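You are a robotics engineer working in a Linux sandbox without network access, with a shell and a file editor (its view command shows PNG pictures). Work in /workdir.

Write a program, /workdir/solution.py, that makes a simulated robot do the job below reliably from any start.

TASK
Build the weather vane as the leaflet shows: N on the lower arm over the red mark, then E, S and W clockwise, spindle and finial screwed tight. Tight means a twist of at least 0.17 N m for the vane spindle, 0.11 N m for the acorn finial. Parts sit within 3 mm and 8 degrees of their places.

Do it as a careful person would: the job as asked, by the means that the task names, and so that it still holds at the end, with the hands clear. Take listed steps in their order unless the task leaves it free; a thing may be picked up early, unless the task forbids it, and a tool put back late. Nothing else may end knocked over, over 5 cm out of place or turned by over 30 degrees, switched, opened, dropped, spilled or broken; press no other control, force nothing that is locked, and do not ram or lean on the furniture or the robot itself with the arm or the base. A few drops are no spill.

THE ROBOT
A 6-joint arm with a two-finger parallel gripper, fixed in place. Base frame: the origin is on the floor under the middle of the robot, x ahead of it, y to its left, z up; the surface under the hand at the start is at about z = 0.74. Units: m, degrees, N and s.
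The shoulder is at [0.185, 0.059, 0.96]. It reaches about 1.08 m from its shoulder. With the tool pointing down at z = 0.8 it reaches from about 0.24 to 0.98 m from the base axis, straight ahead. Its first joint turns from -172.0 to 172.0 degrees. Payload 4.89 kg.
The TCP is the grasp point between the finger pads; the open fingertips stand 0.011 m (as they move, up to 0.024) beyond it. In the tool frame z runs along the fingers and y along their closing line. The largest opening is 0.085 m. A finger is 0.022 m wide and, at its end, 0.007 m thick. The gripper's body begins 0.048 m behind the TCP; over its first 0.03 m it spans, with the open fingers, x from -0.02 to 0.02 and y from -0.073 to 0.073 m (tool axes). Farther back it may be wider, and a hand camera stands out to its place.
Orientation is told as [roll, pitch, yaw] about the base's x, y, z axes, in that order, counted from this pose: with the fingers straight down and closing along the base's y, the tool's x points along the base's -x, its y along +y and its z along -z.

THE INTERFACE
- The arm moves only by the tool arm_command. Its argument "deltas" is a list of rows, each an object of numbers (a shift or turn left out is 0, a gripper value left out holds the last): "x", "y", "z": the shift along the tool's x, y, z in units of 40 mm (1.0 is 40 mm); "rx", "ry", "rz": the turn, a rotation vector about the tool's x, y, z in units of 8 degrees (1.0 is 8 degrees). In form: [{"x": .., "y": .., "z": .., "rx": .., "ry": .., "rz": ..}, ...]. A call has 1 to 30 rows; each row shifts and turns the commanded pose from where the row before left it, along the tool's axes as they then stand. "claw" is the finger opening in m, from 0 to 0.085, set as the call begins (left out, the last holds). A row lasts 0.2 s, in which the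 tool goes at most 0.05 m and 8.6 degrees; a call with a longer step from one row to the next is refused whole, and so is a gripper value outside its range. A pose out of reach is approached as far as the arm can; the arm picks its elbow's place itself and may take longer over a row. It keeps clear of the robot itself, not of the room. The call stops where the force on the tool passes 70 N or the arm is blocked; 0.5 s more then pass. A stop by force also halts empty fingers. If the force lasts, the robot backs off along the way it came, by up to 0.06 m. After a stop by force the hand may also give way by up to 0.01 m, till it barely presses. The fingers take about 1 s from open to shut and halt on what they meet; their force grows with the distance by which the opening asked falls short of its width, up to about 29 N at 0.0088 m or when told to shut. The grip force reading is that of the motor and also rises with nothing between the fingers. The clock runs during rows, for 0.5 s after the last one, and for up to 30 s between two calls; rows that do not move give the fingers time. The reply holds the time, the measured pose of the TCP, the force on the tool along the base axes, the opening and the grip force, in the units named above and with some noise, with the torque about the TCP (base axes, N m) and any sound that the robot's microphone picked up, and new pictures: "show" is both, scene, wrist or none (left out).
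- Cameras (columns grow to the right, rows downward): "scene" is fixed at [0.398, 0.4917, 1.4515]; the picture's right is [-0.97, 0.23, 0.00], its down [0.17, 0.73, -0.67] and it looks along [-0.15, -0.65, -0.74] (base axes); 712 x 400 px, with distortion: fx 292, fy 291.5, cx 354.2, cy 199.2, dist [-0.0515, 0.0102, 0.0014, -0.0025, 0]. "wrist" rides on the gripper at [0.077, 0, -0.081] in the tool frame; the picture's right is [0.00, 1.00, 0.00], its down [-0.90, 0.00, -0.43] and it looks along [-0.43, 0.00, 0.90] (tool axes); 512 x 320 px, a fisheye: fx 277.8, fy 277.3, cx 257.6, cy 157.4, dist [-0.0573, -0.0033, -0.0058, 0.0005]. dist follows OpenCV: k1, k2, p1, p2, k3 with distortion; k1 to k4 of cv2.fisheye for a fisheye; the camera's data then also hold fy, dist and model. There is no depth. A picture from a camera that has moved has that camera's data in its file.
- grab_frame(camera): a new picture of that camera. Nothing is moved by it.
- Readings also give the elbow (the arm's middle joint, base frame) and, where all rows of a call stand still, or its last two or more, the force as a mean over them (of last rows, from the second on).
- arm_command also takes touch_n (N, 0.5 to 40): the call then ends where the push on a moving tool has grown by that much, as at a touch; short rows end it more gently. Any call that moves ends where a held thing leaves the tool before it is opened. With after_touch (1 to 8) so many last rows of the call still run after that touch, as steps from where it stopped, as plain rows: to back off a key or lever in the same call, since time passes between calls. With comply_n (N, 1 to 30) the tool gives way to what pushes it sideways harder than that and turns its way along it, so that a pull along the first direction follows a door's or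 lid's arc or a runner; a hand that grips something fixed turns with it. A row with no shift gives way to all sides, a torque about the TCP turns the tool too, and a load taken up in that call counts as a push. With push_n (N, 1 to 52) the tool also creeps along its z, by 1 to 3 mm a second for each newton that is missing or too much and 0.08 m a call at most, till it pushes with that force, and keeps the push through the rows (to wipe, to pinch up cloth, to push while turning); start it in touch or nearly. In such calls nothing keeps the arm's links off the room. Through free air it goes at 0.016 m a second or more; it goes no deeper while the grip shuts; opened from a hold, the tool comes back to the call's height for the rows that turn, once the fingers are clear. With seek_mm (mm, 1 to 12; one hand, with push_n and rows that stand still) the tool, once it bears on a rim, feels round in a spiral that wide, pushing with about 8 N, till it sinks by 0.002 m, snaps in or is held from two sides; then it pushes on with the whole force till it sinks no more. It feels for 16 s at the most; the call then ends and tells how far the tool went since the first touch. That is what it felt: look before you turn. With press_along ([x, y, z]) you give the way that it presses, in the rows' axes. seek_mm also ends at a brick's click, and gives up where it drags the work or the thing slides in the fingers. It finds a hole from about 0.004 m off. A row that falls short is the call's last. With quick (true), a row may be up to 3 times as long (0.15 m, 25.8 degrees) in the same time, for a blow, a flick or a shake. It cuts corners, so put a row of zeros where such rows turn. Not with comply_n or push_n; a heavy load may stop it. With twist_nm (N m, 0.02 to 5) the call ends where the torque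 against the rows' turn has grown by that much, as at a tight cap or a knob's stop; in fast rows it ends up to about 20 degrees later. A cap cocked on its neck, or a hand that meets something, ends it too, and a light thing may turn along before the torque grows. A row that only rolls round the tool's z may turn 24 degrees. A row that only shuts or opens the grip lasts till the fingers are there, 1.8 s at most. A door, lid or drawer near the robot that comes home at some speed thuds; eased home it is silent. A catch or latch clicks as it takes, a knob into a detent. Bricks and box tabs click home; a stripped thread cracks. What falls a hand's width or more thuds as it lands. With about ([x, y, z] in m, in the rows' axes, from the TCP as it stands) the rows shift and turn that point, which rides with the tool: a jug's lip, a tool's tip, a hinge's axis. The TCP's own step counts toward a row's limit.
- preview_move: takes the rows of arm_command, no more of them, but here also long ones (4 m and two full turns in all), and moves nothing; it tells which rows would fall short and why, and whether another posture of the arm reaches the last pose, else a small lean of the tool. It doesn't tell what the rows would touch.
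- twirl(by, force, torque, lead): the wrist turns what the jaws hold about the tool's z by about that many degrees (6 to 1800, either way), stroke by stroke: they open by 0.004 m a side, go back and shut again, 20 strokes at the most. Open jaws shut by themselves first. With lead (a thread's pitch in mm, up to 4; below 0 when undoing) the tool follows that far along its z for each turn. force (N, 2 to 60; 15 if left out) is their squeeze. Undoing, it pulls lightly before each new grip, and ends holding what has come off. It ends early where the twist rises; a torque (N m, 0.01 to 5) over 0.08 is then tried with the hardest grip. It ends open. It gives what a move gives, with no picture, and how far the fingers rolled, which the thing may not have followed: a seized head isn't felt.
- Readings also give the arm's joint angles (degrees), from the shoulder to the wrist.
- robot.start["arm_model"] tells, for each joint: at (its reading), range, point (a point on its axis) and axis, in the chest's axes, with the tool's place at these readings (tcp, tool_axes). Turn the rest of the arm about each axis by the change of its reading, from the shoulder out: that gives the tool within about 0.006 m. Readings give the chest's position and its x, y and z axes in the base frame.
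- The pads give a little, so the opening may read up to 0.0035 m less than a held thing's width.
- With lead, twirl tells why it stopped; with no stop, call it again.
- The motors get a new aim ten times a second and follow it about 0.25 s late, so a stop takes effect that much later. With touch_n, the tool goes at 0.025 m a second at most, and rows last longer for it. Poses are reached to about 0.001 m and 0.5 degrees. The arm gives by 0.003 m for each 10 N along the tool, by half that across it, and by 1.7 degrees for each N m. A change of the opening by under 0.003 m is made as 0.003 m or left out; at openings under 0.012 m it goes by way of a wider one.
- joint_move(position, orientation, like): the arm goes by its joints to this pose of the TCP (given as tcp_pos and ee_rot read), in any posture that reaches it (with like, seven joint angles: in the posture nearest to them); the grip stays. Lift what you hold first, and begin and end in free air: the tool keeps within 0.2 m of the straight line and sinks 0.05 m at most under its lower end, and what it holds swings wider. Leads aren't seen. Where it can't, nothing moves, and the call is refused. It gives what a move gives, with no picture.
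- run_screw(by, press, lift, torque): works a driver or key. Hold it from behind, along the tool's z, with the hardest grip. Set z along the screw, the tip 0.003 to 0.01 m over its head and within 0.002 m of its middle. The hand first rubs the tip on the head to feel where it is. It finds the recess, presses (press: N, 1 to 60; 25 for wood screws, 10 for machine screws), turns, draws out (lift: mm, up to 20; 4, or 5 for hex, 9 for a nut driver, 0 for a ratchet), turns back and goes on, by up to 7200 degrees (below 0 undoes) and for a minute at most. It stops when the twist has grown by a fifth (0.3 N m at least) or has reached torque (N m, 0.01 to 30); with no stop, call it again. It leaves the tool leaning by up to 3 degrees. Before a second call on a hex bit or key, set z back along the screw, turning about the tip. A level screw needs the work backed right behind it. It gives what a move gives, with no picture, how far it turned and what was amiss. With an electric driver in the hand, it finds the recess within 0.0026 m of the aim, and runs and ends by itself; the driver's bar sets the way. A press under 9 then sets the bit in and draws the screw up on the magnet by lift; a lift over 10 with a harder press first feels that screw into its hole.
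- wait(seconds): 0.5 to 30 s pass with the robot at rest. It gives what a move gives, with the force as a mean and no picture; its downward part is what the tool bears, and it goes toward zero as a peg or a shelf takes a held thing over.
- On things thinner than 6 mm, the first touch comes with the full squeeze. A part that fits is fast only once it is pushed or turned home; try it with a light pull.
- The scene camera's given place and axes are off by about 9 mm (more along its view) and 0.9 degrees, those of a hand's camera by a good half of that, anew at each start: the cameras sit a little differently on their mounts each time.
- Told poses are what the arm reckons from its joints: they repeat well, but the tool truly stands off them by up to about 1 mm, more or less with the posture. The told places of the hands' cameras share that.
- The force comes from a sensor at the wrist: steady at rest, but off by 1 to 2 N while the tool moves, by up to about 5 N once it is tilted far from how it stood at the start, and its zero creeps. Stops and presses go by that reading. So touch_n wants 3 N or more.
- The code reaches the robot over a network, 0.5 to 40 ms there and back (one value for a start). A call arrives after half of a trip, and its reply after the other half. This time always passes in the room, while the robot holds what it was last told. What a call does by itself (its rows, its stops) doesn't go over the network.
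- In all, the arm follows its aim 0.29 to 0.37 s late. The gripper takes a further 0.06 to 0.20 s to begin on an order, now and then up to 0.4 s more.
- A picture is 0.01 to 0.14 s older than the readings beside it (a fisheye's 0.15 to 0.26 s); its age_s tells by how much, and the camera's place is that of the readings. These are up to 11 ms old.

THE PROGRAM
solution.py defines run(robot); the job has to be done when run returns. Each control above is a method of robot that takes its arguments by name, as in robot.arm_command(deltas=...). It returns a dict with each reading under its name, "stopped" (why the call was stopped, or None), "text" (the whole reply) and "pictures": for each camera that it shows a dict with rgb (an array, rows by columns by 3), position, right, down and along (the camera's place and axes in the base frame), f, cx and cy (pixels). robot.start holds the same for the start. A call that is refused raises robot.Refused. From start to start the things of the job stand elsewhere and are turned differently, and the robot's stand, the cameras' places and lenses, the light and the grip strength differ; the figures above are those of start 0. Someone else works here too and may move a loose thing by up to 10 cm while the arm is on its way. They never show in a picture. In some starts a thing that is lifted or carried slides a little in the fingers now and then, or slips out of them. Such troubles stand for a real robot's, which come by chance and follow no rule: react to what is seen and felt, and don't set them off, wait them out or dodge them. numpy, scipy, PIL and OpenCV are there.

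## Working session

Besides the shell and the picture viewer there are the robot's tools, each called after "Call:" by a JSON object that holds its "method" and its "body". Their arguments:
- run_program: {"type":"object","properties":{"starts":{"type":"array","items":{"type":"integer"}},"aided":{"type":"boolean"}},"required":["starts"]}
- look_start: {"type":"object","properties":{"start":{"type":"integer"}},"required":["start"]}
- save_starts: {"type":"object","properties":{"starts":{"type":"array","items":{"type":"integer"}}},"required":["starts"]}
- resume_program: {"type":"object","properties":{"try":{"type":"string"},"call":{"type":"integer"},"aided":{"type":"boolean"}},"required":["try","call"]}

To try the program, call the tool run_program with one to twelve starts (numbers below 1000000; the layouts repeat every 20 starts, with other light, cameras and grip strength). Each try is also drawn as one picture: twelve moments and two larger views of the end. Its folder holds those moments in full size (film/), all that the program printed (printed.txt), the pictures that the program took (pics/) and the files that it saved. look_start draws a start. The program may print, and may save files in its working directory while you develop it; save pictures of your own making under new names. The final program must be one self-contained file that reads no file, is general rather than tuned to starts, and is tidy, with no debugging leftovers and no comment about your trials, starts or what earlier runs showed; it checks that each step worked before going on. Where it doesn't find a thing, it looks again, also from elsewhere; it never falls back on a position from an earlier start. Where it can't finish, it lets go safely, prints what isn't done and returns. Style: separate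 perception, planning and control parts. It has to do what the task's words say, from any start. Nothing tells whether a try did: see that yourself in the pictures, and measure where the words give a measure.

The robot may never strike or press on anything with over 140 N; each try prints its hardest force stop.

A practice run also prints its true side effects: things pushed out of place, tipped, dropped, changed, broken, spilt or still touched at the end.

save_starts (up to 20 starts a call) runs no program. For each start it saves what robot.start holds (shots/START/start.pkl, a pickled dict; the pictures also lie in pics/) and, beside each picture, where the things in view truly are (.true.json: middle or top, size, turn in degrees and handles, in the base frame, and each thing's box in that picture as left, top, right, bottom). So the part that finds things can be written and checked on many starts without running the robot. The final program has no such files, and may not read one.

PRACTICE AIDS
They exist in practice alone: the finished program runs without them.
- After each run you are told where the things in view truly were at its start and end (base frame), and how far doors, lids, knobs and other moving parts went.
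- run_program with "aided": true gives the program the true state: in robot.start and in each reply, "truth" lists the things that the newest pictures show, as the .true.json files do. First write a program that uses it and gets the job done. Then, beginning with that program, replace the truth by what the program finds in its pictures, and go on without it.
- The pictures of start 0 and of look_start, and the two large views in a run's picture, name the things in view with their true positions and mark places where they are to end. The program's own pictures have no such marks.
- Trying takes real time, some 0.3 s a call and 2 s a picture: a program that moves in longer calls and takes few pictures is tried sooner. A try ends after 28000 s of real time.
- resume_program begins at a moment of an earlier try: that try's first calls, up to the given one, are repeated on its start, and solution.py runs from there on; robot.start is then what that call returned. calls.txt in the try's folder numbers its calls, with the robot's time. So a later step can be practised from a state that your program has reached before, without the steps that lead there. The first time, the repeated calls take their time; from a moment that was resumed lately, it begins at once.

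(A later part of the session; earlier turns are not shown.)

```bash
cd /workdir && cat src/f_bench* src/g_plan*
```

```text
class Bench:
    """What is known of the table: its outline, the things on it, and how far the vane is built."""

    def __init__(self):
        self.table, self.foot, self.facing = None, None, None
        self.fixed, self.loose, self.built = [], [], []

    def vane(self, steps=None):
        steps = self.built if steps is None else steps
        return [Thing(FOOT, self.foot)] + [step.thing(self.foot) for step in steps] if self.foot else []

    def things(self):
        return self.fixed + self.loose + self.vane()

    def missing(self):
        """The kinds of the parts that are neither built in nor seen to lie somewhere."""
        wanted = Counter(step.kind for step in STEPS if step not in self.built) + Counter(FIXTURES)
        return list((wanted - Counter(thing.kind for thing in self.loose + self.fixed)).elements())

    def nearest(self, kind, point):
        """The loose part of a kind that lies nearest to a point, or None."""
        return min((thing for thing in self.loose if thing.kind is kind),
                   key=lambda thing: np.linalg.norm(thing.middle - point), default=None)

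    def sighting(self, pictures, things):
        return Sighting(pictures, self.table, things + self.vane() + [Thing(MARK, self.foot)])

    def find_leaflet(self, pictures):
        """Finds the leaflet or fits it afresh. Its lower edge shows best, so it is slid along that to its sides."""
        sighting, known = Sighting(pictures, self.table, []), [t for t in self.fixed if t.kind is LEAFLET]
        for board in known or Sighting(pictures, self.table, []).search([LEAFLET], self.table):
            views = [pictures[i] for i in sighting.best_views(board, 8)]
            starts = [Thing(LEAFLET, board.pose * Pose(X * shift)) for shift in np.arange(-0.12, 0.13, 0.015)]
            fits = [fit(start, views, (0.01, 0.01, 0, 0, 0, 3.0), (8, 4, 2)) for start in starts]
            self.fixed = [max(fits, key=lambda pair: pair[1])[0]] + [t for t in self.fixed if t not in known]

    def find_foot(self, pictures):
        """Searches the whole table for the foot. Unless its mark shows otherwise, it has turned as little as can be."""
        leaflet = [thing for thing in self.fixed if thing.kind is LEAFLET]
        found = Sighting(pictures, self.table, leaflet).search([FOOT], self.table)
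        if found:
            yaw = self.foot.yaw if self.foot else 0.0
            self.foot = min(quarters(found[0].pose), key=lambda pose: abs(wrap(pose.yaw - yaw)))
            self.face_mark(pictures)
        return bool(found)

    def face_mark(self, pictures):
        """Takes the square foot to be turned so that its red mark lies where it is seen; gives the mark's contrast."""
        plain = Sighting(pictures, self.table, [])
        contrast, foot = max(((plain.judge(Thing(MARK, pose)).contrast, pose) for pose in quarters(self.foot)),
                             key=lambda pair: pair[0])
        if contrast > 0.25:
            self.foot = foot
        return contrast

    def track_foot(self, pictures):
        """Fits the foot afresh; tells whether the pictures show it about where it was."""
        others = self.loose + self.vane()[1:]
        masks = [picture.free * (1 - picture.covered_by(others, 3)) for picture in pictures]
        foot, support = fit(Thing(FOOT, self.foot), pictures, (0.006, 0.006, 0, 0, 0, 4.0), (9, 5, 3, 2), masks)
        if support > 0.5:
            self.foot = foot.pose
        return support > 0.5

    def update(self, pictures, corners, doubted=()):
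        """Finds anew the doubted things, those that the pictures deny and those that are missing."""
        sighting = self.sighting(pictures, [thing for thing in self.fixed if thing.kind is LEAFLET])
        for things in (self.fixed, self.loose):
            hints = [Thing(NORTH, rack.pose * slot) for rack in self.fixed if rack.kind is RACK for slot in RACK_SLOTS]
            for thing in sorted(things, key=lambda t: -t.kind.radius):
                verdict = sighting.judge(thing)
                if thing in doubted or (verdict.in_view > 0.6 and verdict.contrast < 0.1):
                    things.remove(thing)
                    hints.append(thing)
                elif thing.kind is not LEAFLET:
                    sighting.account_for(thing)
            kinds = [kind for kind in self.missing() if (kind in FIXTURES) == (things is self.fixed)]
            things += map(self.faced, sighting.search(kinds, corners, hints))
        for kind in (SKIRT, WASHER, SPINDLE):
            if kind in self.missing():
                self.loose += self.search_plate(kind, pictures)

    def search_plate(self, kind, pictures):
        """An iron part on the foot's iron plate shows only in close, slanted views, by being darker than the plate."""
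        foot = self.foot
        pictures = [p for p in pictures if foot.gap(p.camera.pose)[0] < 0.33
                    and angle_between(p.camera.pose.p - foot.p, UP) > 30
                    and angle_between(foot.p - p.camera.pose.p, p.camera.pose.R[:, 2]) < 25]
        if len(pictures) < 2:
            return []
        others = [Thing(POST, foot), Thing(MARK, foot)] + self.vane()[1:] + self.loose
        tops = [paint(p.shape, contours(p.camera, [PLATE[PLATE[:, 2] > 0]], foot)) for p in pictures]
        masks = [p.free * cv2.erode(top, disc(2)) * (1 - p.covered_by(others, 2)) for p, top in zip(pictures, tops)]
        shifts = np.array(list(product(range(-66, 67, 2), range(-66, 67, 2), [0]))) * MM @ foot.R.T
        guesses = []
        for rest in kind.rests:
            for yaw in range(0, 360, 12 if rest % 180 else 360):
                pose = kind.resting(rest, foot.p, yaw).raised(PLATE[:, 2].max())
                scores = darker_within(Thing(kind, pose), shifts, pictures, masks)
                guesses.append((scores.max() - 0.03 * bool(rest), pose.shifted(shifts[np.argmax(scores)])))
        score, pose = max(guesses, key=lambda guess: guess[0])
        return [Thing(kind, pose)] if score > 0.27 else []

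    def last_look(self, thing, picture):
        """The small shift that a picture shows a part to have against its known pose, or None if it has moved."""
        sighting = self.sighting([picture], [other for other in self.fixed + self.loose if other is not thing])
        seen, _ = fit(thing, [picture], (0.003, 0.003, 0, 0, 0, 0.0 if thing.kind.round and not thing.rest else 2.0),
                      (7, 4, 2), [sighting.mask(0, thing.kind.tone, thing.middle[2])])
        verdict = sighting.judge(seen)
        if verdict.in_view < 0.25:
            return Pose()
        if np.linalg.norm(seen.middle - thing.middle) < 4 * MM and verdict.contrast > 0.2 and verdict.support > 0.3:
            return seen.pose * thing.pose.inverse()
        return None

    def faced(self, thing):
        """The W looks alike from both sides; it is taken to face the way the other letters do."""
        if thing.kind in LETTERS and thing.pose.lean < 20:
            if thing.kind is not WEST:
                self.facing = thing.pose.yaw
            elif self.facing is not None and abs(wrap(thing.pose.yaw - self.facing)) > 90:
                return Thing(WEST, thing.pose.turned(UP * 180))
        return thing

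    def seen_on_vane(self, step, pictures):
        """The part as the pictures show it at or above its seat, or None."""
        sighting, expected = Sighting(pictures, self.table, []), step.thing(self.foot)
        above = [t for t in self.vane([s for s in self.built if s != step]) if t.middle[2] > expected.middle[2]]
        masks = [picture.free * (1 - picture.covered_by(above, 2)) for picture in pictures]
        if step.kind is SKIRT:
            shifts = np.array(list(product((-MM, 0, MM), repeat=3)))
            if darker_within(expected, shifts, pictures, [picture.free for picture in pictures]).max() > 0.28:
                return expected
        starts = [Thing(step.kind, expected.pose.raised(h * MM)) for h in np.arange(0, step.entry - step.seat + 6, 6)]
        fits = [fit(start, pictures, (0.0015, 0.0015, 0.004, 0, 0, 6.0), (5, 3, 2), masks)[0] for start in starts]
        verdict, seen = max(((sighting.judge(thing), thing) for thing in fits), key=lambda pair: pair[0].merit)
        return seen if verdict.contrast > 0.3 else None


# ======================================================================================================================
# Planning
# ======================================================================================================================

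class Kinematics:
    """The arm's elbow-up posture in closed form, with the link lengths of the robot's own model."""
    BASE_LIMIT, BEND_LIMITS, ROLL_LIMIT, LINK_RADIUS = -104.0, (18.0, 150.0), 168.0, 0.06

    def __init__(self, start):
        model = start["arm_model"]
        point, axis = np.array(model["point"]), np.array(model["axis"])
        side = axis[1]
        self.shoulder = point[0] + start["chest position"]
        self.upper_arm = np.linalg.norm(np.cross(point[3] - point[1], side))
        self.forearm = np.linalg.norm(np.cross(point[4] - point[3], side))
        self.offset = float((point[5] - point[0]) @ side)
        self.wrist = float((point[5] - point[6]) @ axis[5])
        self.hand = float((model["tcp"] - point[5]) @ axis[6])

    def solve(self, tool):
        """Base angle, elbow bend, wrist roll, and the corners of the links from the elbow to the wrist."""
        along = tool.R[:, 2]
        centre = tool.p - along * self.hand
        reach = centre - self.shoulder
        base = bearing(reach) - np.degrees(np.arcsin(min(self.offset / np.hypot(reach[0], reach[1]), 1.0)))
        side = heading(base + 90.0)
        axis = unit(np.cross(side, along))
        knuckle = centre + axis * self.wrist
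        chord = knuckle - side * self.offset - self.shoulder
        span = np.linalg.norm(chord)
        cosine = (span ** 2 - self.upper_arm ** 2 - self.forearm ** 2) / (2 * self.upper_arm * self.forearm)
        bend = np.degrees(np.arccos(np.clip(cosine, -1.0, 1.0)))
        roll = np.degrees(np.arctan2(np.cross(axis, tool.R[:, 0]) @ along, axis @ tool.R[:, 0]))
        ahead = (self.upper_arm ** 2 - self.forearm ** 2 + span ** 2) / (2 * span)
        rise = np.sqrt(max(self.upper_arm ** 2 - ahead ** 2, 0.0))
        elbow = self.shoulder + unit(chord) * ahead + unit(np.cross(chord, side)) * rise
        return base, bend, roll, np.array([elbow, self.shoulder + chord, knuckle, centre])

    def allows(self, tool):
        base, bend, roll, links = self.solve(tool)
        off_body = self.radius(links[3]) > 0.27 and self.radius(links[1]) > 0.21 + 0.3 * (self.shoulder - links[1])[2]
        return (base > self.BASE_LIMIT and self.BEND_LIMITS[0] < bend < self.BEND_LIMITS[1] and off_body
                and abs(roll) < self.ROLL_LIMIT and abs(heading(base + 90.0) @ tool.R[:, 2]) < 0.85)

    def radius(self, point):
        return float(np.hypot(*(point - self.shoulder)[:2]))

    def drawn_in(self, tool):
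        """The pose, brought nearer to the shoulder as far as it takes to be in reach."""
        inward = -heading(bearing(tool.p - self.shoulder))
        for _ in range(60):
            if self.solve(tool)[1] > self.BEND_LIMITS[0]:
                break
            tool = tool.shifted(inward * 0.005)
        return tool

    def glide(self, a, b):
        """Poses from a to b along an arc about the shoulder, rolling the way that the wrist has room for."""
        def split(tool):
            lean = swing(-UP, tool.R[:, 2])
            base, _, roll, _ = self.solve(tool)
            yaw = base - roll + wrap(bearing(-(turn(-lean) @ tool.R)[:, 0]) - base + roll)
            return np.array([self.radius(tool.p), bearing(tool.p - self.shoulder), tool.p[2], yaw, *lean])

        first, last = split(a), split(b)
        count = int(max(a.gap(b)[0] / 0.02, abs(first[3] - last[3]) / 8, np.linalg.norm(first[4:] - last[4:]) / 6)) + 1
        return [Pose(self.shoulder * (1, 1, 0) + heading(q[1]) * q[0] + UP * q[2], turn(q[4:]) @ hand_rotation(q[3]))
                for q in np.linspace(first, last, count + 1)]


class Space:
    """The room that things leave to the hand, the arm's links and a carried part."""
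    FAR = 0.06

    def __init__(self, arm, things):
        self.arm, self.things = arm, list(things)
        self.points = np.vstack([np.full((1, 3), 9.0)] + [thing.cloud for thing in self.things])
        self.tree, self.columns = cKDTree(self.points), np.ascontiguousarray(self.points.T, np.float32)

    def without(self, *things):
        return Space(self.arm, [thing for thing in self.things if thing not in things])

    def distance(self, points):
        return float(min(self.tree.query(points, distance_upper_bound=0.2)[0].min(), 0.2))

    def room(self, tool, opening, shut_to=None, load=None):
        """The least distance to anything, with the fingers at an opening or on their way from it to another."""
        boxes = hand_boxes(opening) if shut_to is None else np.vstack([hand_boxes(opening), finger_boxes(shut_to)])
        corners = self.arm.solve(tool)[3]
        links = np.vstack([np.linspace(a, b, n) for a, b, n in zip(corners, corners[1:], (14, 5, 4))])
        least = min(self.FAR, self.distance(links) - self.arm.LINK_RADIUS)
        local = np.float32(tool.R.T) @ (self.columns - np.float32(tool.p[:, None]))
        low, high = np.ascontiguousarray(boxes.transpose(1, 2, 0)[..., None], np.float32)
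        local = local.compress(((local > low.min(1) - self.FAR) & (local < high.max(1) + self.FAR)).all(0), axis=1)
        squares = sum((np.minimum(np.maximum(row, a), b) - row) ** 2 for row, a, b in zip(local, low, high))
        least = min(least, float(np.sqrt(squares.min(initial=1.0))))
        if load:
            least = min(least, self.distance((tool * load.pose)(load.kind.cloud[::3])))
        return least

    def lying_on(self, thing):
        """The things that a part would meet if it were lifted straight up."""
        found = []
        for other in self.things:
            if other.kind not in FIXTURES and np.linalg.norm(other.middle - thing.middle) < 0.3:
                cloud = other.cloud
                if any(np.any(inside(piece[:, :2], cloud, 2 * MM) & (cloud[:, 2] > piece[:, 2].max() - 2 * MM))
                       for piece in map(thing.pose, thing.kind.pieces)):
                    found.append(other)
        return found


def above_table(tool, opening):
    """How high the lowest corner of the hand stands over the table."""
    boxes = hand_boxes(opening)
    return float(tool.p[2] + np.minimum(boxes[:, 0] * tool.R[2], boxes[:, 1] * tool.R[2]).sum(1).min() - TABLE_Z)


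@dataclass
class Grasp:
    """A way to take a part: the hand's pose, the part as it then sits in the hand, the fingers' openings, and the
    pose from which the hand comes in. In a loose grasp the part may turn as the fingers shut."""
    tool: Pose
    load: Thing
    width: float
    opening: float
    cost: float
< truncated lines 269-309 >
...e ())
    for order, grip in enumerate(grips):
        point, width = thing.pose(np.array(grip.point) * MM), grip.width * MM
        height = (point[2] - max(thing.bottom, TABLE_Z)) / MM
        spins = range(0, 180, 15) if kind.round and not grip.loose else (0,)
        for spin, sign, tilt in product(spins, (1, -1), tilts):
            axis = sign * thing.pose.R @ turn(UP * spin) @ grip.axis
            if abs(axis[2]) > (0.15 if kind.round else 0.4):
                continue
            R = hand_rotation(bearing(axis) - 90, tilt)
            for shift in (0.0, 3.0, 5.5, 8.0, 9.6):
                depth = min(grip.depth, (height - 1.1 - (11 - shift) * abs(R[2, 0])) / -R[2, 2])
                if depth >= 0.65 * min(grip.depth, 8):
                    tool = Pose(point + R @ (shift * MM * np.sign(R[2, 0]), 0, depth * MM - fingertip(width)), R)
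                    held = Thing(kind, tool.inverse() * thing.pose.turned(swing(axis, R[:, 1]), point))
                    cost = (12 if grip.loose else 3 * order) + abs(tilt) / 10 + shift / 4
                    yield Grasp(tool, held, width, width, cost, loose=grip.loose)
                    break


class Planner:
    """Chooses grasps, places, views and ways."""
    TILTS = (0, 10, -10, 20, -20, 32, -32, 45, -45, 55, -55)
    DRAG_HEIGHT = 5 * MM

    def __init__(self, arm):
        self.arm = arm
        self.failed = []

    def failures(self, tool):
        """How often a pose like this one, or one above or below it, has already gone wrong."""
        return sum(np.hypot(*(tool.p - other.p)[:2]) < 0.05 and tool.gap(other)[1] < 8 for other in self.failed)

    def allows(self, tool):
        return self.arm.allows(tool) and self.failures(tool) < 2

    def strain(self, tool):
        return abs(self.arm.solve(tool)[2]) / 300 + 4.0 * self.failures(tool)

    def clear_grasps(self, thing, space, tilts=TILTS, dragging=False):
        """The grasps that are in reach and touch nothing else, best first. Unless the part is only to be dragged, the
        hand can rise straight from them."""
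        own, found = Space(self.arm, [thing]), []
        for grasp in filter(lambda g: self.allows(g.tool), grasps(thing, tilts, dragging)):
            for variant in ((9 * MM, 0, 0), (4 * MM, 0, 1), (9 * MM, 2 * MM, 3), (4 * MM, 2 * MM, 4)):
                varied = grasp.varied(*variant)
                room = space.room(varied.tool, varied.opening, varied.width)
                if min(room, above_table(varied.tool, varied.width)) > 0.8 * MM \
                        and own.room(varied.tool, varied.opening) > 1 * MM:
                    varied.cost += max(0.0, 2.0 - room / 0.005) + self.strain(varied.tool)
                    found.append(varied)
                    break
        for grasp in sorted(found, key=lambda g: g.cost):
            height = max(0.035, thing.cloud[:, 2].max() - grasp.tool.p[2] + 0.01)
            grasp.hover = self.exit(grasp.tool, grasp.opening, space, height, dragging)
            if grasp.hover and (dragging or self.can_rise(grasp.tool, grasp.width, space, 0.5 * MM)):
                yield grasp

    def can_rise(self, tool, opening, space, margin):
        return all(space.room(self.arm.drawn_in(tool.raised(h)), opening) > margin for h in (0, 0.02, 0.05, 0.09, 0.14))

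    def exit(self, tool, opening, space, height, low):
        """A pose to which the hand can back off in a straight line, and from which it can rise: about that much
        higher, or if it may stay low, behind it."""
        back = -tool.R[:, 2]
        shifts = [UP * height + back * 0.025]
        if low and back[2] < 0.9:
            shifts += [way * far for far in (0.05, 0.09, 0.13) for way in (back, unit(back * (1, 1, 0)) + UP * 0.2)]
        for end in (self.arm.drawn_in(tool.shifted(shift)) for shift in shifts):
            line = (Pose(p, tool.R) for p in np.linspace(tool.p, end.p, 6)[1:-1])
            if self.arm.allows(end) and self.can_rise(end, opening, space, 4 * MM) \
                    and all(space.room(pose, opening) > 0.8 * MM for pose in line):
                return end
        return None

    def easy_to_take(self, thing, space):
        """Whether the hand has ample room to take a part by its best grip from straight above."""
        options = list(grasps(thing, (0,)))
        return not space.lying_on(thing) and any(
            self.can_rise(grasp.tool, grasp.width + 0.02, space, 8 * MM)
            for grasp in options if grasp.cost < options[0].cost + 3 and self.arm.allows(grasp.tool))

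    def easy_to_right(self, thing, space):
        """Whether the hand can lean over a lying part far enough to stand it up."""
        return any(angle_between(grasp.tool.R[:, 2], -thing.pose.R[:, 2]) < 50
                   for grasp in self.clear_grasps(thing, space, (45, -45, 55, -55)))

    def wrench(self, thing, space):
        """A leaning grasp on a screw part's thickest girth, with room to turn it clockwise."""
        own, options = Space(self.arm, [thing]), []
        for grasp in grasps(thing, (35,)):
            grasp.opening = grasp.width + 0.02
            turned = [grasp.tool.turned(UP * angle, thing.pose.p) for angle in (0, -20, -40, -60)]
            poses = turned + [tool.shifted(-0.07 * tool.R[:, 2]) for tool in turned]
            if grasp.width > 0.02 and all(map(self.allows, poses)) and own.room(grasp.tool, grasp.opening) > 2 * MM:
                room = min(space.room(tool, grasp.opening) for tool in poses)
                if room > 2 * MM:
                    lean = abs(wrap(bearing(turned[1].R[:, 2]) - bearing(thing.pose.p - self.arm.shoulder)))
                    options.append((lean / 90 + self.strain(grasp.tool) - room / 0.01, grasp))
        return min(options, key=lambda option: option[0], default=(0, None))[1]

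    def aligner(self, play, seat, space):
        """Poses with the open fingers on both sides of where a part should lie, and backed off from there; or None."""
        options = []
        for spot, flip, tilt in product(play.spots, (0, 180), (0, 15, -15, 40, -40, 55, -55)):
            R = hand_rotation(seat.yaw + flip, tilt)
            line = [Pose(seat(np.array(spot) * MM) - R[:, 2] * (fingertip(play.opening * MM) + back), R)
                    for back in (0.0, 0.025, 0.05)]
            if all(self.allows(tool) and space.room(tool, MAX_OPENING) > 4 * MM for tool in line) \
                    and self.can_rise(line[-1], MAX_OPENING, space, 4 * MM):
                options.append((self.strain(line[0]) + abs(tilt) / 10, line[0], line[-1]))
        return min(options, key=lambda option: option[0])[1:] if options else None

    def move(self, thing, goals, space, slide=0.0, most_tilt=50.0):
        """The best move of a part to one of these poses, or None. It may be left to slide that far down its post."""
        space = space.without(thing)
        if space.lying_on(thing):
            return None
        for grasp in self.clear_grasps(thing, space):
            options = [(cost, goal, short) for goal in goals
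                       for cost, short in self.release(grasp, goal, space, slide, most_tilt)]
            if options:
                return Move(grasp, *min(options, key=lambda option: option[0])[1:])
        return None

    def drag(self, thing, space, table):
        """A move that draws a part level out of a cramped place, to where it is easy to take; or None."""
        space = space.without(thing)
        flat = cKDTree(space.points[:, :2])
        lanes = [self.lane(thing, heading(angle), space, flat, table) for angle in range(0, 360, 15)]
        lanes = sorted((lane for lane in lanes if lane), key=len)
        for grasp in self.clear_grasps(thing, space, (*self.TILTS, 63), True) if lanes else ():
            for lane in lanes:
                goal = lane[-1].raised(TABLE_Z - self.DRAG_HEIGHT - thing.bottom)
                if all(self.arm.allows(tool) and space.room(tool, grasp.width) > 2 * MM
                       for tool in (grasp.tool.shifted(pose.p - thing.pose.p) for pose in lane)):
                    for _, short in self.release(grasp, goal, space, 0.015, 70.0):
                        return Move(grasp, goal, short)
        return None

    def lane(self, thing, direction, space, flat, table):
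        """The poses of a part as it is drawn one way until it lies in the open, or None if something bars that."""
        poses = []
        for distance in np.arange(0.01, 0.3, 0.01):
            moved = Thing(thing.kind, thing.pose.shifted(direction * distance + UP * self.DRAG_HEIGHT))
            poses.append(moved.pose)
            if space.distance(moved.cloud) < 3 * MM or not inside(table, moved.middle, 0.06):
                break
            if distance > 0.03 and flat.query(moved.cloud[::3, :2], distance_upper_bound=0.02)[0].min() > 0.01 \
                    and inside(table, moved.cloud, 0.01).all() and self.easy_to_take(moved, space):
                return poses
        return None

    def rework(self, thing, seat, space, most_tilt):
        """The best move of a part that is already on its post or in its socket down to its seat, or None."""
        for grasp in self.clear_grasps(thing, space):
            for _, short in self.release(grasp, Pose(seat.p, thing.pose.R), space, 0.0, most_tilt):
                return Move(grasp, seat, short)
        return None

    def release(self, grasp, goal, space, slide, most_tilt):
        """If a grasp can bring its part to a goal: the cost, and how far above it the hand has to stop."""
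        tool = grasp.tool_for(goal)
        if angle_between(tool.R[:, 2], -UP) > most_tilt or not all(map(self.allows, (tool, tool.raised(0.1)))):
            return
        lowest = min(above_table(tool, grasp.width), above_table(tool, grasp.opening))
        for short in np.arange(0.0, slide + MM, 3 * MM):
            if lowest + short < 0.5 * MM:
                continue
            room = space.room(tool.raised(short), grasp.opening, grasp.width)
            if room > (2.5 * MM if short else 0.8 * MM):
                over = min(space.room(tool.raised(short + h), grasp.opening) for h in (0.02, 0.05))
                if over > 2 * MM:
                    yield short / 0.01 + max(0.0, 1.0 - over / 0.02) + self.strain(tool), short
                return

    def blockers(self, thing, space, movable):
        """The loose things that keep the hand from a part."""
        others = [other for other in movable if other is not thing]
        on_top = [other for other in space.without(thing).lying_on(thing) if other in others]
        if on_top:
            return on_top
        near = [Space(self.arm, [o]) for o in others if np.linalg.norm(o.middle - thing.middle) < o.kind.radius + 0.15]
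        choices = [(grasp.cost, [s.things[0] for s in near if s.room(grasp.tool, grasp.opening, grasp.width) < 3 * MM])
                   for grasp in self.clear_grasps(thing, space.without(*movable))]
        return min((c for c in choices if c[1]), key=lambda c: c[0] + 3 * len(c[1]), default=(0, []))[1]

    def free_spots(self, thing, rest, bench):
        """Resting poses for a part on open table, well away from the vane; a letter stands in the rack."""
        table, foot, space = bench.table, bench.foot, Space(self.arm, bench.things())
        if thing.kind in LETTERS and rest == 0:
            slots = [rack.pose * slot for rack in bench.fixed if rack.kind is RACK for slot in RACK_SLOTS]
            return [slot.turned(UP * spin) for slot in slots for spin in (0, 180)
                    if space.distance(slot.raised(0.04).p[None]) > 0.02]
        places = np.array(list(product(*map(np.arange, table.min(0), table.max(0), (0.03, 0.03)))))
        places = places[inside(table, places, 0.08) & (np.linalg.norm(places - foot.p[:2], axis=1) > 0.23)]
        radii = np.linalg.norm(places - self.arm.shoulder[:2], axis=1)
        others, spots = space.without(thing), []
        flat = cKDTree(others.points[:, :2])
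        for place, yaw in product(places[(radii > 0.42) & (radii < 0.8)], range(0, 360, 45)):
            pose = thing.kind.resting(rest, place, thing.pose.yaw + yaw)
            outline = pose(thing.kind.cloud[::len(thing.kind.cloud) // 40 + 1])[:, :2]
            room = flat.query(outline, distance_upper_bound=0.1)[0].min()
            if room > 0.02 and inside(table, outline, 0.04).all() \
                    and np.linalg.norm(outline - foot.p[:2], axis=1).min() > 0.17:
                way = np.linalg.norm(place - thing.middle[:2])
                spots.append((max(way, 0.2 - way) - 6 * min(room, 0.08), pose))
        poses = [pose for _, pose in sorted(spots, key=lambda spot: spot[0])[:32]]
        if 60 < abs(rest) < 100:
            return [pose for pose in poses if self.easy_to_right(Thing(thing.kind, pose), others)] or poses
        return poses

    def view(self, target, distance, yaw, tilt, space, opening, aim=(0.0, 10.0)):
        """A clear pose, as like the one asked for as can be, from which the camera sees the target."""
        ray = EYE.R @ turn((aim[1], aim[0], 0)) @ UP
        changes = product((0, 20, -20, 45, -45, 75, -75, 120, -120, 180), (0, -15, 15, -30, 30), (0, 0.04, 0.09, 0.16))
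        for swivel, nod, farther in sorted(changes, key=lambda c: abs(c[0]) / 30 + abs(c[1]) / 12 + c[2] / 0.04):
            R = hand_rotation(yaw + swivel, tilt + nod)
            tool = Pose(target - R @ (EYE.p + ray * (distance + farther)), R)
            if self.arm.allows(tool) and not self.failures(tool) and above_table(tool, opening) > 0.07 \
                    and space.room(tool, opening) > 0.03:
                return tool
        return None

    def way(self, a, b, space, opening, load=None):
        """Poses from a to b: up, across as low as is clear, and down."""
        def room(tool):
            return space.room(tool, opening, load=load)

        least, best = 0.7 * min(room(a), room(b), 0.02), None
        for height in np.arange(min(a.p[2], b.p[2]), 1.3, 0.025):
            ends = [end.raised(max(0.0, height - end.p[2])) for end in (a, b)]
            rise, fall = ([self.arm.drawn_in(end.raised(h)) for h in np.arange(0.01, top.p[2] - end.p[2], 0.02)]
                          for end, top in zip((a, b), ends))
            across = [self.arm.drawn_in(tool) for tool in self.arm.glide(*ends)]
            spare = np.inf
            for tool in across + rise + fall:
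                from_ends = min(np.linalg.norm((tool.p - end.p)[:2]) for end in (a, b))
                hang = (tool * load.pose)(load.kind.corners)[:, 2].min() - TABLE_Z if load else np.inf
                spare = min(spare, min(room(tool), hang, above_table(tool, opening) - 0.01)
                            - min(least + 0.3 * from_ends, 0.03))
                if best and spare < best[0]:
                    break
            if best is None or spare > best[0]:
                best = spare, rise + across + fall[::-1] + [b]
            if spare >= 0:
                break
        return best[1]
```

```bash
cd /workdir && cat src/h_hand* src/i_scout*
```

```text
# ======================================================================================================================
# Control
# ======================================================================================================================

class Trouble(Exception):
    """A step did not go as planned; the job recovers and tries again."""


class OutOfReach(Trouble):
    """The arm could not get to a pose."""


class NoWay(Trouble):
    """The hand has no way to take a part."""


class Lost(Trouble):
    """A part is nowhere to be seen, so that trying again is of no use."""


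class Hand:
    """The arm and its gripper: moves, grips, feels and takes pictures."""

    def __init__(self, robot):
        self.robot, self.load, self.held_width = robot, None, 0.0
        self.take(robot.start)

    def take(self, reply):
        self.reply, self.opening = reply, reply["width"]
        turned = Rotation.from_euler("xyz", reply["ee_rot"], degrees=True).as_matrix()
        self.pose = Pose(reply["tcp_pos"], turned @ FINGERS_DOWN)

    @property
    def carried(self):
        """The held part where it is reckoned to be."""
        return Thing(self.load.kind, self.pose * self.load.pose) if self.load else None

    def command(self, rows, **options):
        """Sends rows; tells whether they ran to their end. Any stop that was not asked for is trouble."""
        try:
            self.take(self.robot.arm_command(deltas=rows, **options))
        except self.robot.Refused as refusal:
            raise Trouble(f"a move was refused: {refusal}")
        if self.load and self.opening < max(0.6 * self.held_width, 1.5 * MM):
            name, self.load = self.load.kind.name, None
            raise Trouble(f"the {name} left the fingers")
        if "out of reach" in self.reply["text"]:
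            raise OutOfReach("a pose was out of reach")
        if self.reply["stopped"] and not {"touch_n", "push_n", "twist_nm"} & set(options):
            raise Trouble(f"a move stopped: {self.reply['stopped']}")
        return not self.reply["stopped"]

    def follow(self, way, step=None, **options):
        """Goes through poses in rows of at most step, easing in and out; tells whether it got to the end."""
        step, spin = step or (0.024 if self.load else 0.04), 5.5 if self.load else 7.5
        way = [self.pose] + list(way)
        cost = np.cumsum([0] + [max(d / step, angle / spin, 1e-6) for d, angle in map(Pose.gap, way, way[1:])])

        def pose_at(c):
            i = min(np.searchsorted(cost, c, "right"), len(way) - 1)
            a, b, share = way[i - 1], way[i], (c - cost[i - 1]) / (cost[i] - cost[i - 1])
            return Pose(a.p + (b.p - a.p) * share, a.R @ turn(rotvec_of(a.R.T @ b.R) * share))

        legs = np.linspace(0, cost[-1], int(cost[-1] // 26) + 2)
        for begin, end in zip(legs, legs[1:]):
            count = int(np.ceil(end - begin)) + (2 if end - begin > 1 else 0)
            pace = np.minimum(np.minimum(np.arange(1, count + 1), np.arange(count, 0, -1)), 3.0)
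            poses = [self.pose] + [pose_at(c) for c in begin + (end - begin) * np.cumsum(pace) / pace.sum()]
            steps = [a.inverse() * b for a, b in zip(poses, poses[1:])]
            rows = [dict(zip(("x", "y", "z", "rx", "ry", "rz"), map(float, (*s.p / 0.04, *rotvec_of(s.R) / 8))))
                    for s in steps]
            if not self.command(rows, **options):
                return False
        return True

    def settle(self, pose):
        """Takes out what the last move left of the way to a pose."""
        for _ in range(4):
            distance, angle = self.pose.gap(pose)
            if distance < 0.6 * MM and angle < 0.5:
                break
            self.follow([pose])

    def feel(self, pose, force):
        """Goes slowly toward a pose; tells whether it got there without a touch."""
        return self.follow([pose], step=4 * MM, touch_n=force)

    def arrive(self, pose):
        """Goes to a pose exactly, unless something is touched on the way."""
        if self.follow([pose], 0.01, touch_n=4):
            self.settle(pose)

    def descend(self, z):
        """Goes straight down to a height; tells whether it got there without a touch."""
        return self.feel(self.pose.raised(z - self.pose.p[2]), 4)

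    def seek(self):
        """Pushes the held part straight down and feels round; tells whether it found its hole."""
        self.command([{}] * 3, push_n=6, seek_mm=4, press_along=[float(v) for v in -self.pose.R[2]])
        return "held from two sides" in self.reply["text"]

    def pivot(self, angle, axis):
        """Turns a little about the upright line through a point."""
        about = self.pose.inverse()(np.append(axis[:2], self.pose.p[2]))
        self.command([dict(zip(("rx", "ry", "rz"), map(float, self.pose.R[2] * angle / 8)))], about=about.tolist())

    def open(self, opening):
        self.load = None
        self.command([{}], claw=float(min(opening, MAX_OPENING)))

    def close(self):
        """Shuts the fingers; gives the width at which they halt."""
        self.command([{}], claw=0.0)
        return self.opening

    def shut(self, width, load=None, slack=5 * MM):
        """Shuts the fingers on something that should be this wide, or narrower by the slack."""
        if not max(width - slack, 1.5 * MM) < self.close() < width + 3 * MM:
            raise Trouble(f"the fingers shut to {self.opening / MM:.0f} mm, not to {width / MM:.0f} mm")
        self.load, self.held_width = load, self.opening

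    def twirl(self, angle, torque, pitch):
        """Screws what stands between the fingers clockwise; gives why it stopped early, or None."""
        self.load = None
        try:
            self.take(self.robot.twirl(by=angle, force=30, torque=torque, lead=pitch))
        except self.robot.Refused as refusal:
            raise Trouble(f"a turn was refused: {refusal}")
        return self.reply["stopped"]

    def twist(self, axis):
        """The torque on the hand about the upright line through a point."""
        return self.reply["ft_torque"][2] + np.cross(self.pose.p - axis, self.reply["contact_force"])[2]

    def resting_twist(self, axis):
        values = []
        for _ in range(4):
            self.take(self.robot.wait(seconds=0.5))
            values.append(self.twist(axis))
        return float(np.mean(values))

    def picture(self):
        self.command([{}], show="wrist")
        return Picture(self.reply["pictures"]["wrist"], self.pose, self.opening, self.carried)


class Scout:
    """Takes the hand about the table and keeps the knowledge of the bench up to date."""
    SWEEP_Z = 1.11
    FOOT_VIEWS = ((0.33, 0, -25, (0, 8)), (0.3, 80, -10, (15, 10)), (0.3, 140, -25, (-25, 8)),
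                  (0.3, -70, -15, (-20, 10)), (0.3, -150, -25, (25, 8)), (0.29, -100, 10, (0, 12)),
                  (0.3, 0, 10, (10, 10)))
    HIGH_VIEWS = ((0.36, -60, -5), (0.36, 0, -15), (0.36, 60, -5))
    WIDE_VIEWS = ((0.42, 0, -15), (0.42, 70, -5), (0.42, -70, -5))
    SLANTED_VIEWS = ((0.25, -80, 25), (0.25, 0, 25), (0.25, 80, 25))

    def __init__(self, hand, planner, bench):
        self.hand, self.planner, self.bench, self.arm = hand, planner, bench, planner.arm
        self.mount_error, self.wood = np.zeros(6), None

    def space(self):
        return Space(self.arm, self.bench.things())

    def azimuth(self, point):
        return bearing(point - self.arm.shoulder)

    def go(self, tool, opening=None):
        """Travels to a pose, clear of all that is known; empty fingers go to the opening on the way."""
        hand, options = self.hand, {} if opening is None else {"claw": float(opening)}
        way = self.planner.way(hand.pose, tool, self.space(), max(hand.opening, opening or 0.0), hand.load)
        try:
            hand.follow(way, **options)
        except OutOfReach:
            self.planner.failed.append(tool)
            raise

    def snap(self):
        picture = self.hand.picture()
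        picture.mount(self.mount_error, 10)
        picture.develop(self.wood)
        return picture

    def look(self, target, views):
        """Pictures of a point, from views given as distance, yaw against the way out from the robot, and tilt."""
        pictures = []
        for distance, yaw, tilt, *aim in views:
            opening = self.hand.opening if self.hand.load else MAX_OPENING
            tool = self.planner.view(target, distance, self.azimuth(target) + yaw, tilt, self.space(), opening, *aim)
            if tool:
                with suppress(OutOfReach):
                    self.go(tool, None if self.hand.load else opening)
                    pictures.append(self.snap())
        return pictures

    def rise(self):
        hand = self.hand
        hand.follow([self.arm.drawn_in(hand.pose.raised(max(0.0, self.SWEEP_Z - hand.pose.p[2])))])

    def sweep(self, radius):
        """Pictures from high up, all round the arm's reach."""
        hand, pictures = self.hand, []
        self.rise()
        for azimuth in sorted((-85, -62, -39, -16, 7), reverse=self.azimuth(hand.pose.p) > -39):
            place = self.arm.shoulder * (1, 1, 0) + heading(azimuth) * radius + UP * self.SWEEP_Z
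            hand.follow(self.arm.glide(hand.pose, Pose(place, hand_rotation(azimuth, -12))))
            pictures.append(hand.picture())
            pictures[-1].mount(self.mount_error, 18)
        return pictures

    def get_bearings(self):
        """Finds the table, the leaflet and the foot, and calibrates the camera on the foot."""
        bench, start, pictures = self.bench, self.hand.pose.p, []
        for radius in (0.68, 0.5, 0.78):
            pictures += self.sweep(radius)
            self.wood = wood_colour(pictures)
            if self.read_table(pictures, start) and bench.find_foot(pictures) and bench.fixed:
                break
        if not bench.foot:
            raise Trouble("the foot was not found")
        foot, close = bench.foot, self.calibrate_camera()
        for picture in pictures:
            picture.mount(self.mount_error, 10)
        self.read_table(pictures + close, start)
        self.survey(pictures + close if foot.gap(bench.foot)[0] < 0.03 else close)

    def calibrate_camera(self):
        """Looks at the foot from all sides, for the camera's mount and for the red mark; gives the pictures."""
        bench = self.bench
        for _ in range(4):
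            pictures = self.look(bench.foot.p + UP * 0.012, self.FOOT_VIEWS)
            bench.face_mark(pictures)
            self.mount_error, foot, misfit = calibrate(bench.foot, pictures)
            if misfit < 0.5 and Sighting(pictures, bench.table, []).judge(Thing(MARK, foot)).contrast > 0.5:
                bench.foot = foot
                return pictures
            self.mount_error = np.zeros(6)
            bench.find_foot(self.look(bench.foot.p, self.WIDE_VIEWS))
        raise Trouble("the camera could not be calibrated")

    def read_table(self, pictures, start):
        for picture in pictures:
            picture.develop(self.wood)
        self.bench.table, self.bench.fixed = find_table(pictures, start), []
        if self.bench.table is not None:
            self.bench.find_leaflet(pictures)
        return self.bench.table is not None

    def relocate_foot(self):
        """Looks for the foot after it has gone from its place; gives how far it went."""
        bench, foot = self.bench, self.bench.foot
        for views in (self.WIDE_VIEWS, self.HIGH_VIEWS):
            pictures = self.look(bench.foot.p, views)
            if bench.find_foot(pictures) and bench.track_foot(pictures):
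                return foot.gap(bench.foot)[0]
            bench.foot = foot
        raise Trouble("the foot was lost from sight")

    def survey(self, pictures=(), distance=0.35, yaw=0.0):
        """Looks over all of the table that is in reach, and finds every loose thing anew."""
        bench, pictures = self.bench, list(pictures)
        boards = [thing.cloud[:, :2] for thing in bench.fixed if thing.kind is LEAFLET]
        for row, radius in enumerate(np.arange(0.4, 1.0, distance / 2)):
            for azimuth in np.arange(-105, 40, np.degrees(0.62 * distance / radius))[::1 if row % 2 else -1]:
                target = np.append((self.arm.shoulder + heading(azimuth) * radius)[:2], TABLE_Z)
                if inside(bench.table, target, -0.01) and not any(inside(board, target, 0.0) for board in boards):
                    pictures += self.look(target, [(distance, yaw, -15, (0, 5))])
        if not bench.track_foot(pictures[-16:]) and self.relocate_foot() > 0.03:
            return self.survey((), distance, yaw)
        bench.find_leaflet(pictures)
        bench.update(pictures, bench.table, bench.loose + [t for t in bench.fixed if t.kind in FIXTURES])
        self.read_letters()

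    def read_letters(self):
        """Tells the letters apart by looking along the rack at their faces."""
        bench = self.bench
        racks = [thing for thing in bench.fixed if thing.kind is RACK]
        if racks and any(step.kind in LETTERS and step not in bench.built for step in STEPS):
            rack = racks[0]
            pictures = [picture for x in (-0.09, 0.0, 0.09)
                        for picture in self.look(rack.pose((x, 0, 0.045)), [self.face_on(rack)])]
            near = [t for t in bench.loose if t.kind in LETTERS and np.linalg.norm(t.middle - rack.middle) < 0.15]
            bench.update(pictures, patch(rack.middle, 0.15), near)

    def face_on(self, thing):
        across = wrap(2 * (thing.pose.yaw + 90 - self.azimuth(thing.middle))) / 2
        return 0.23, across, 25

    def examine(self, thing):
        """Looks closely at a loose part; gives it as it is found there, or None."""
        distance = max(0.22, 1.9 * thing.kind.radius)
        views = [(distance, -50, 5), (distance, 50, 5)]
        if thing.kind in LETTERS and thing.pose.lean < 20:
            views = [(0.22, self.face_on(thing)[1] + side, 22) for side in (-25, 25)]
        elif thing.kind.tone == "iron" and np.linalg.norm(thing.middle - self.bench.foot.p) < 0.09:
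            views = self.SLANTED_VIEWS
        self.bench.update(self.look(thing.middle, views), patch(thing.middle, 0.12 + thing.kind.radius), [thing])
        found = self.bench.nearest(thing.kind, thing.middle)
        return found if found and np.linalg.norm(found.middle - thing.middle) < 0.03 else None

    def look_around(self, point, views=HIGH_VIEWS):
        """Searches the neighbourhood of a point for whatever is missing."""
        target = np.append(point[:2], TABLE_Z)
        self.bench.update(self.look(target, views), patch(target, 0.3))

    def inspect(self, step, swivel=0):
        """Looks at a part on the vane from two sides; gives it as it is seen there, or None."""
        target = step.thing(self.bench.foot).middle
        distance = max(0.24, 2.2 * step.kind.radius)
        side = wrap(2 * (self.bench.foot.yaw + step.yaw + 90 - self.azimuth(target))) / 2
        yaws = (-75, 75) if step.kind.round else (side - 25, side + 25)
        pictures = self.look(target, [(distance, yaw + swivel, 20) for yaw in yaws])
        if not self.bench.track_foot(pictures):
            self.relocate_foot()
        return self.bench.seen_on_vane(step, pictures)
```

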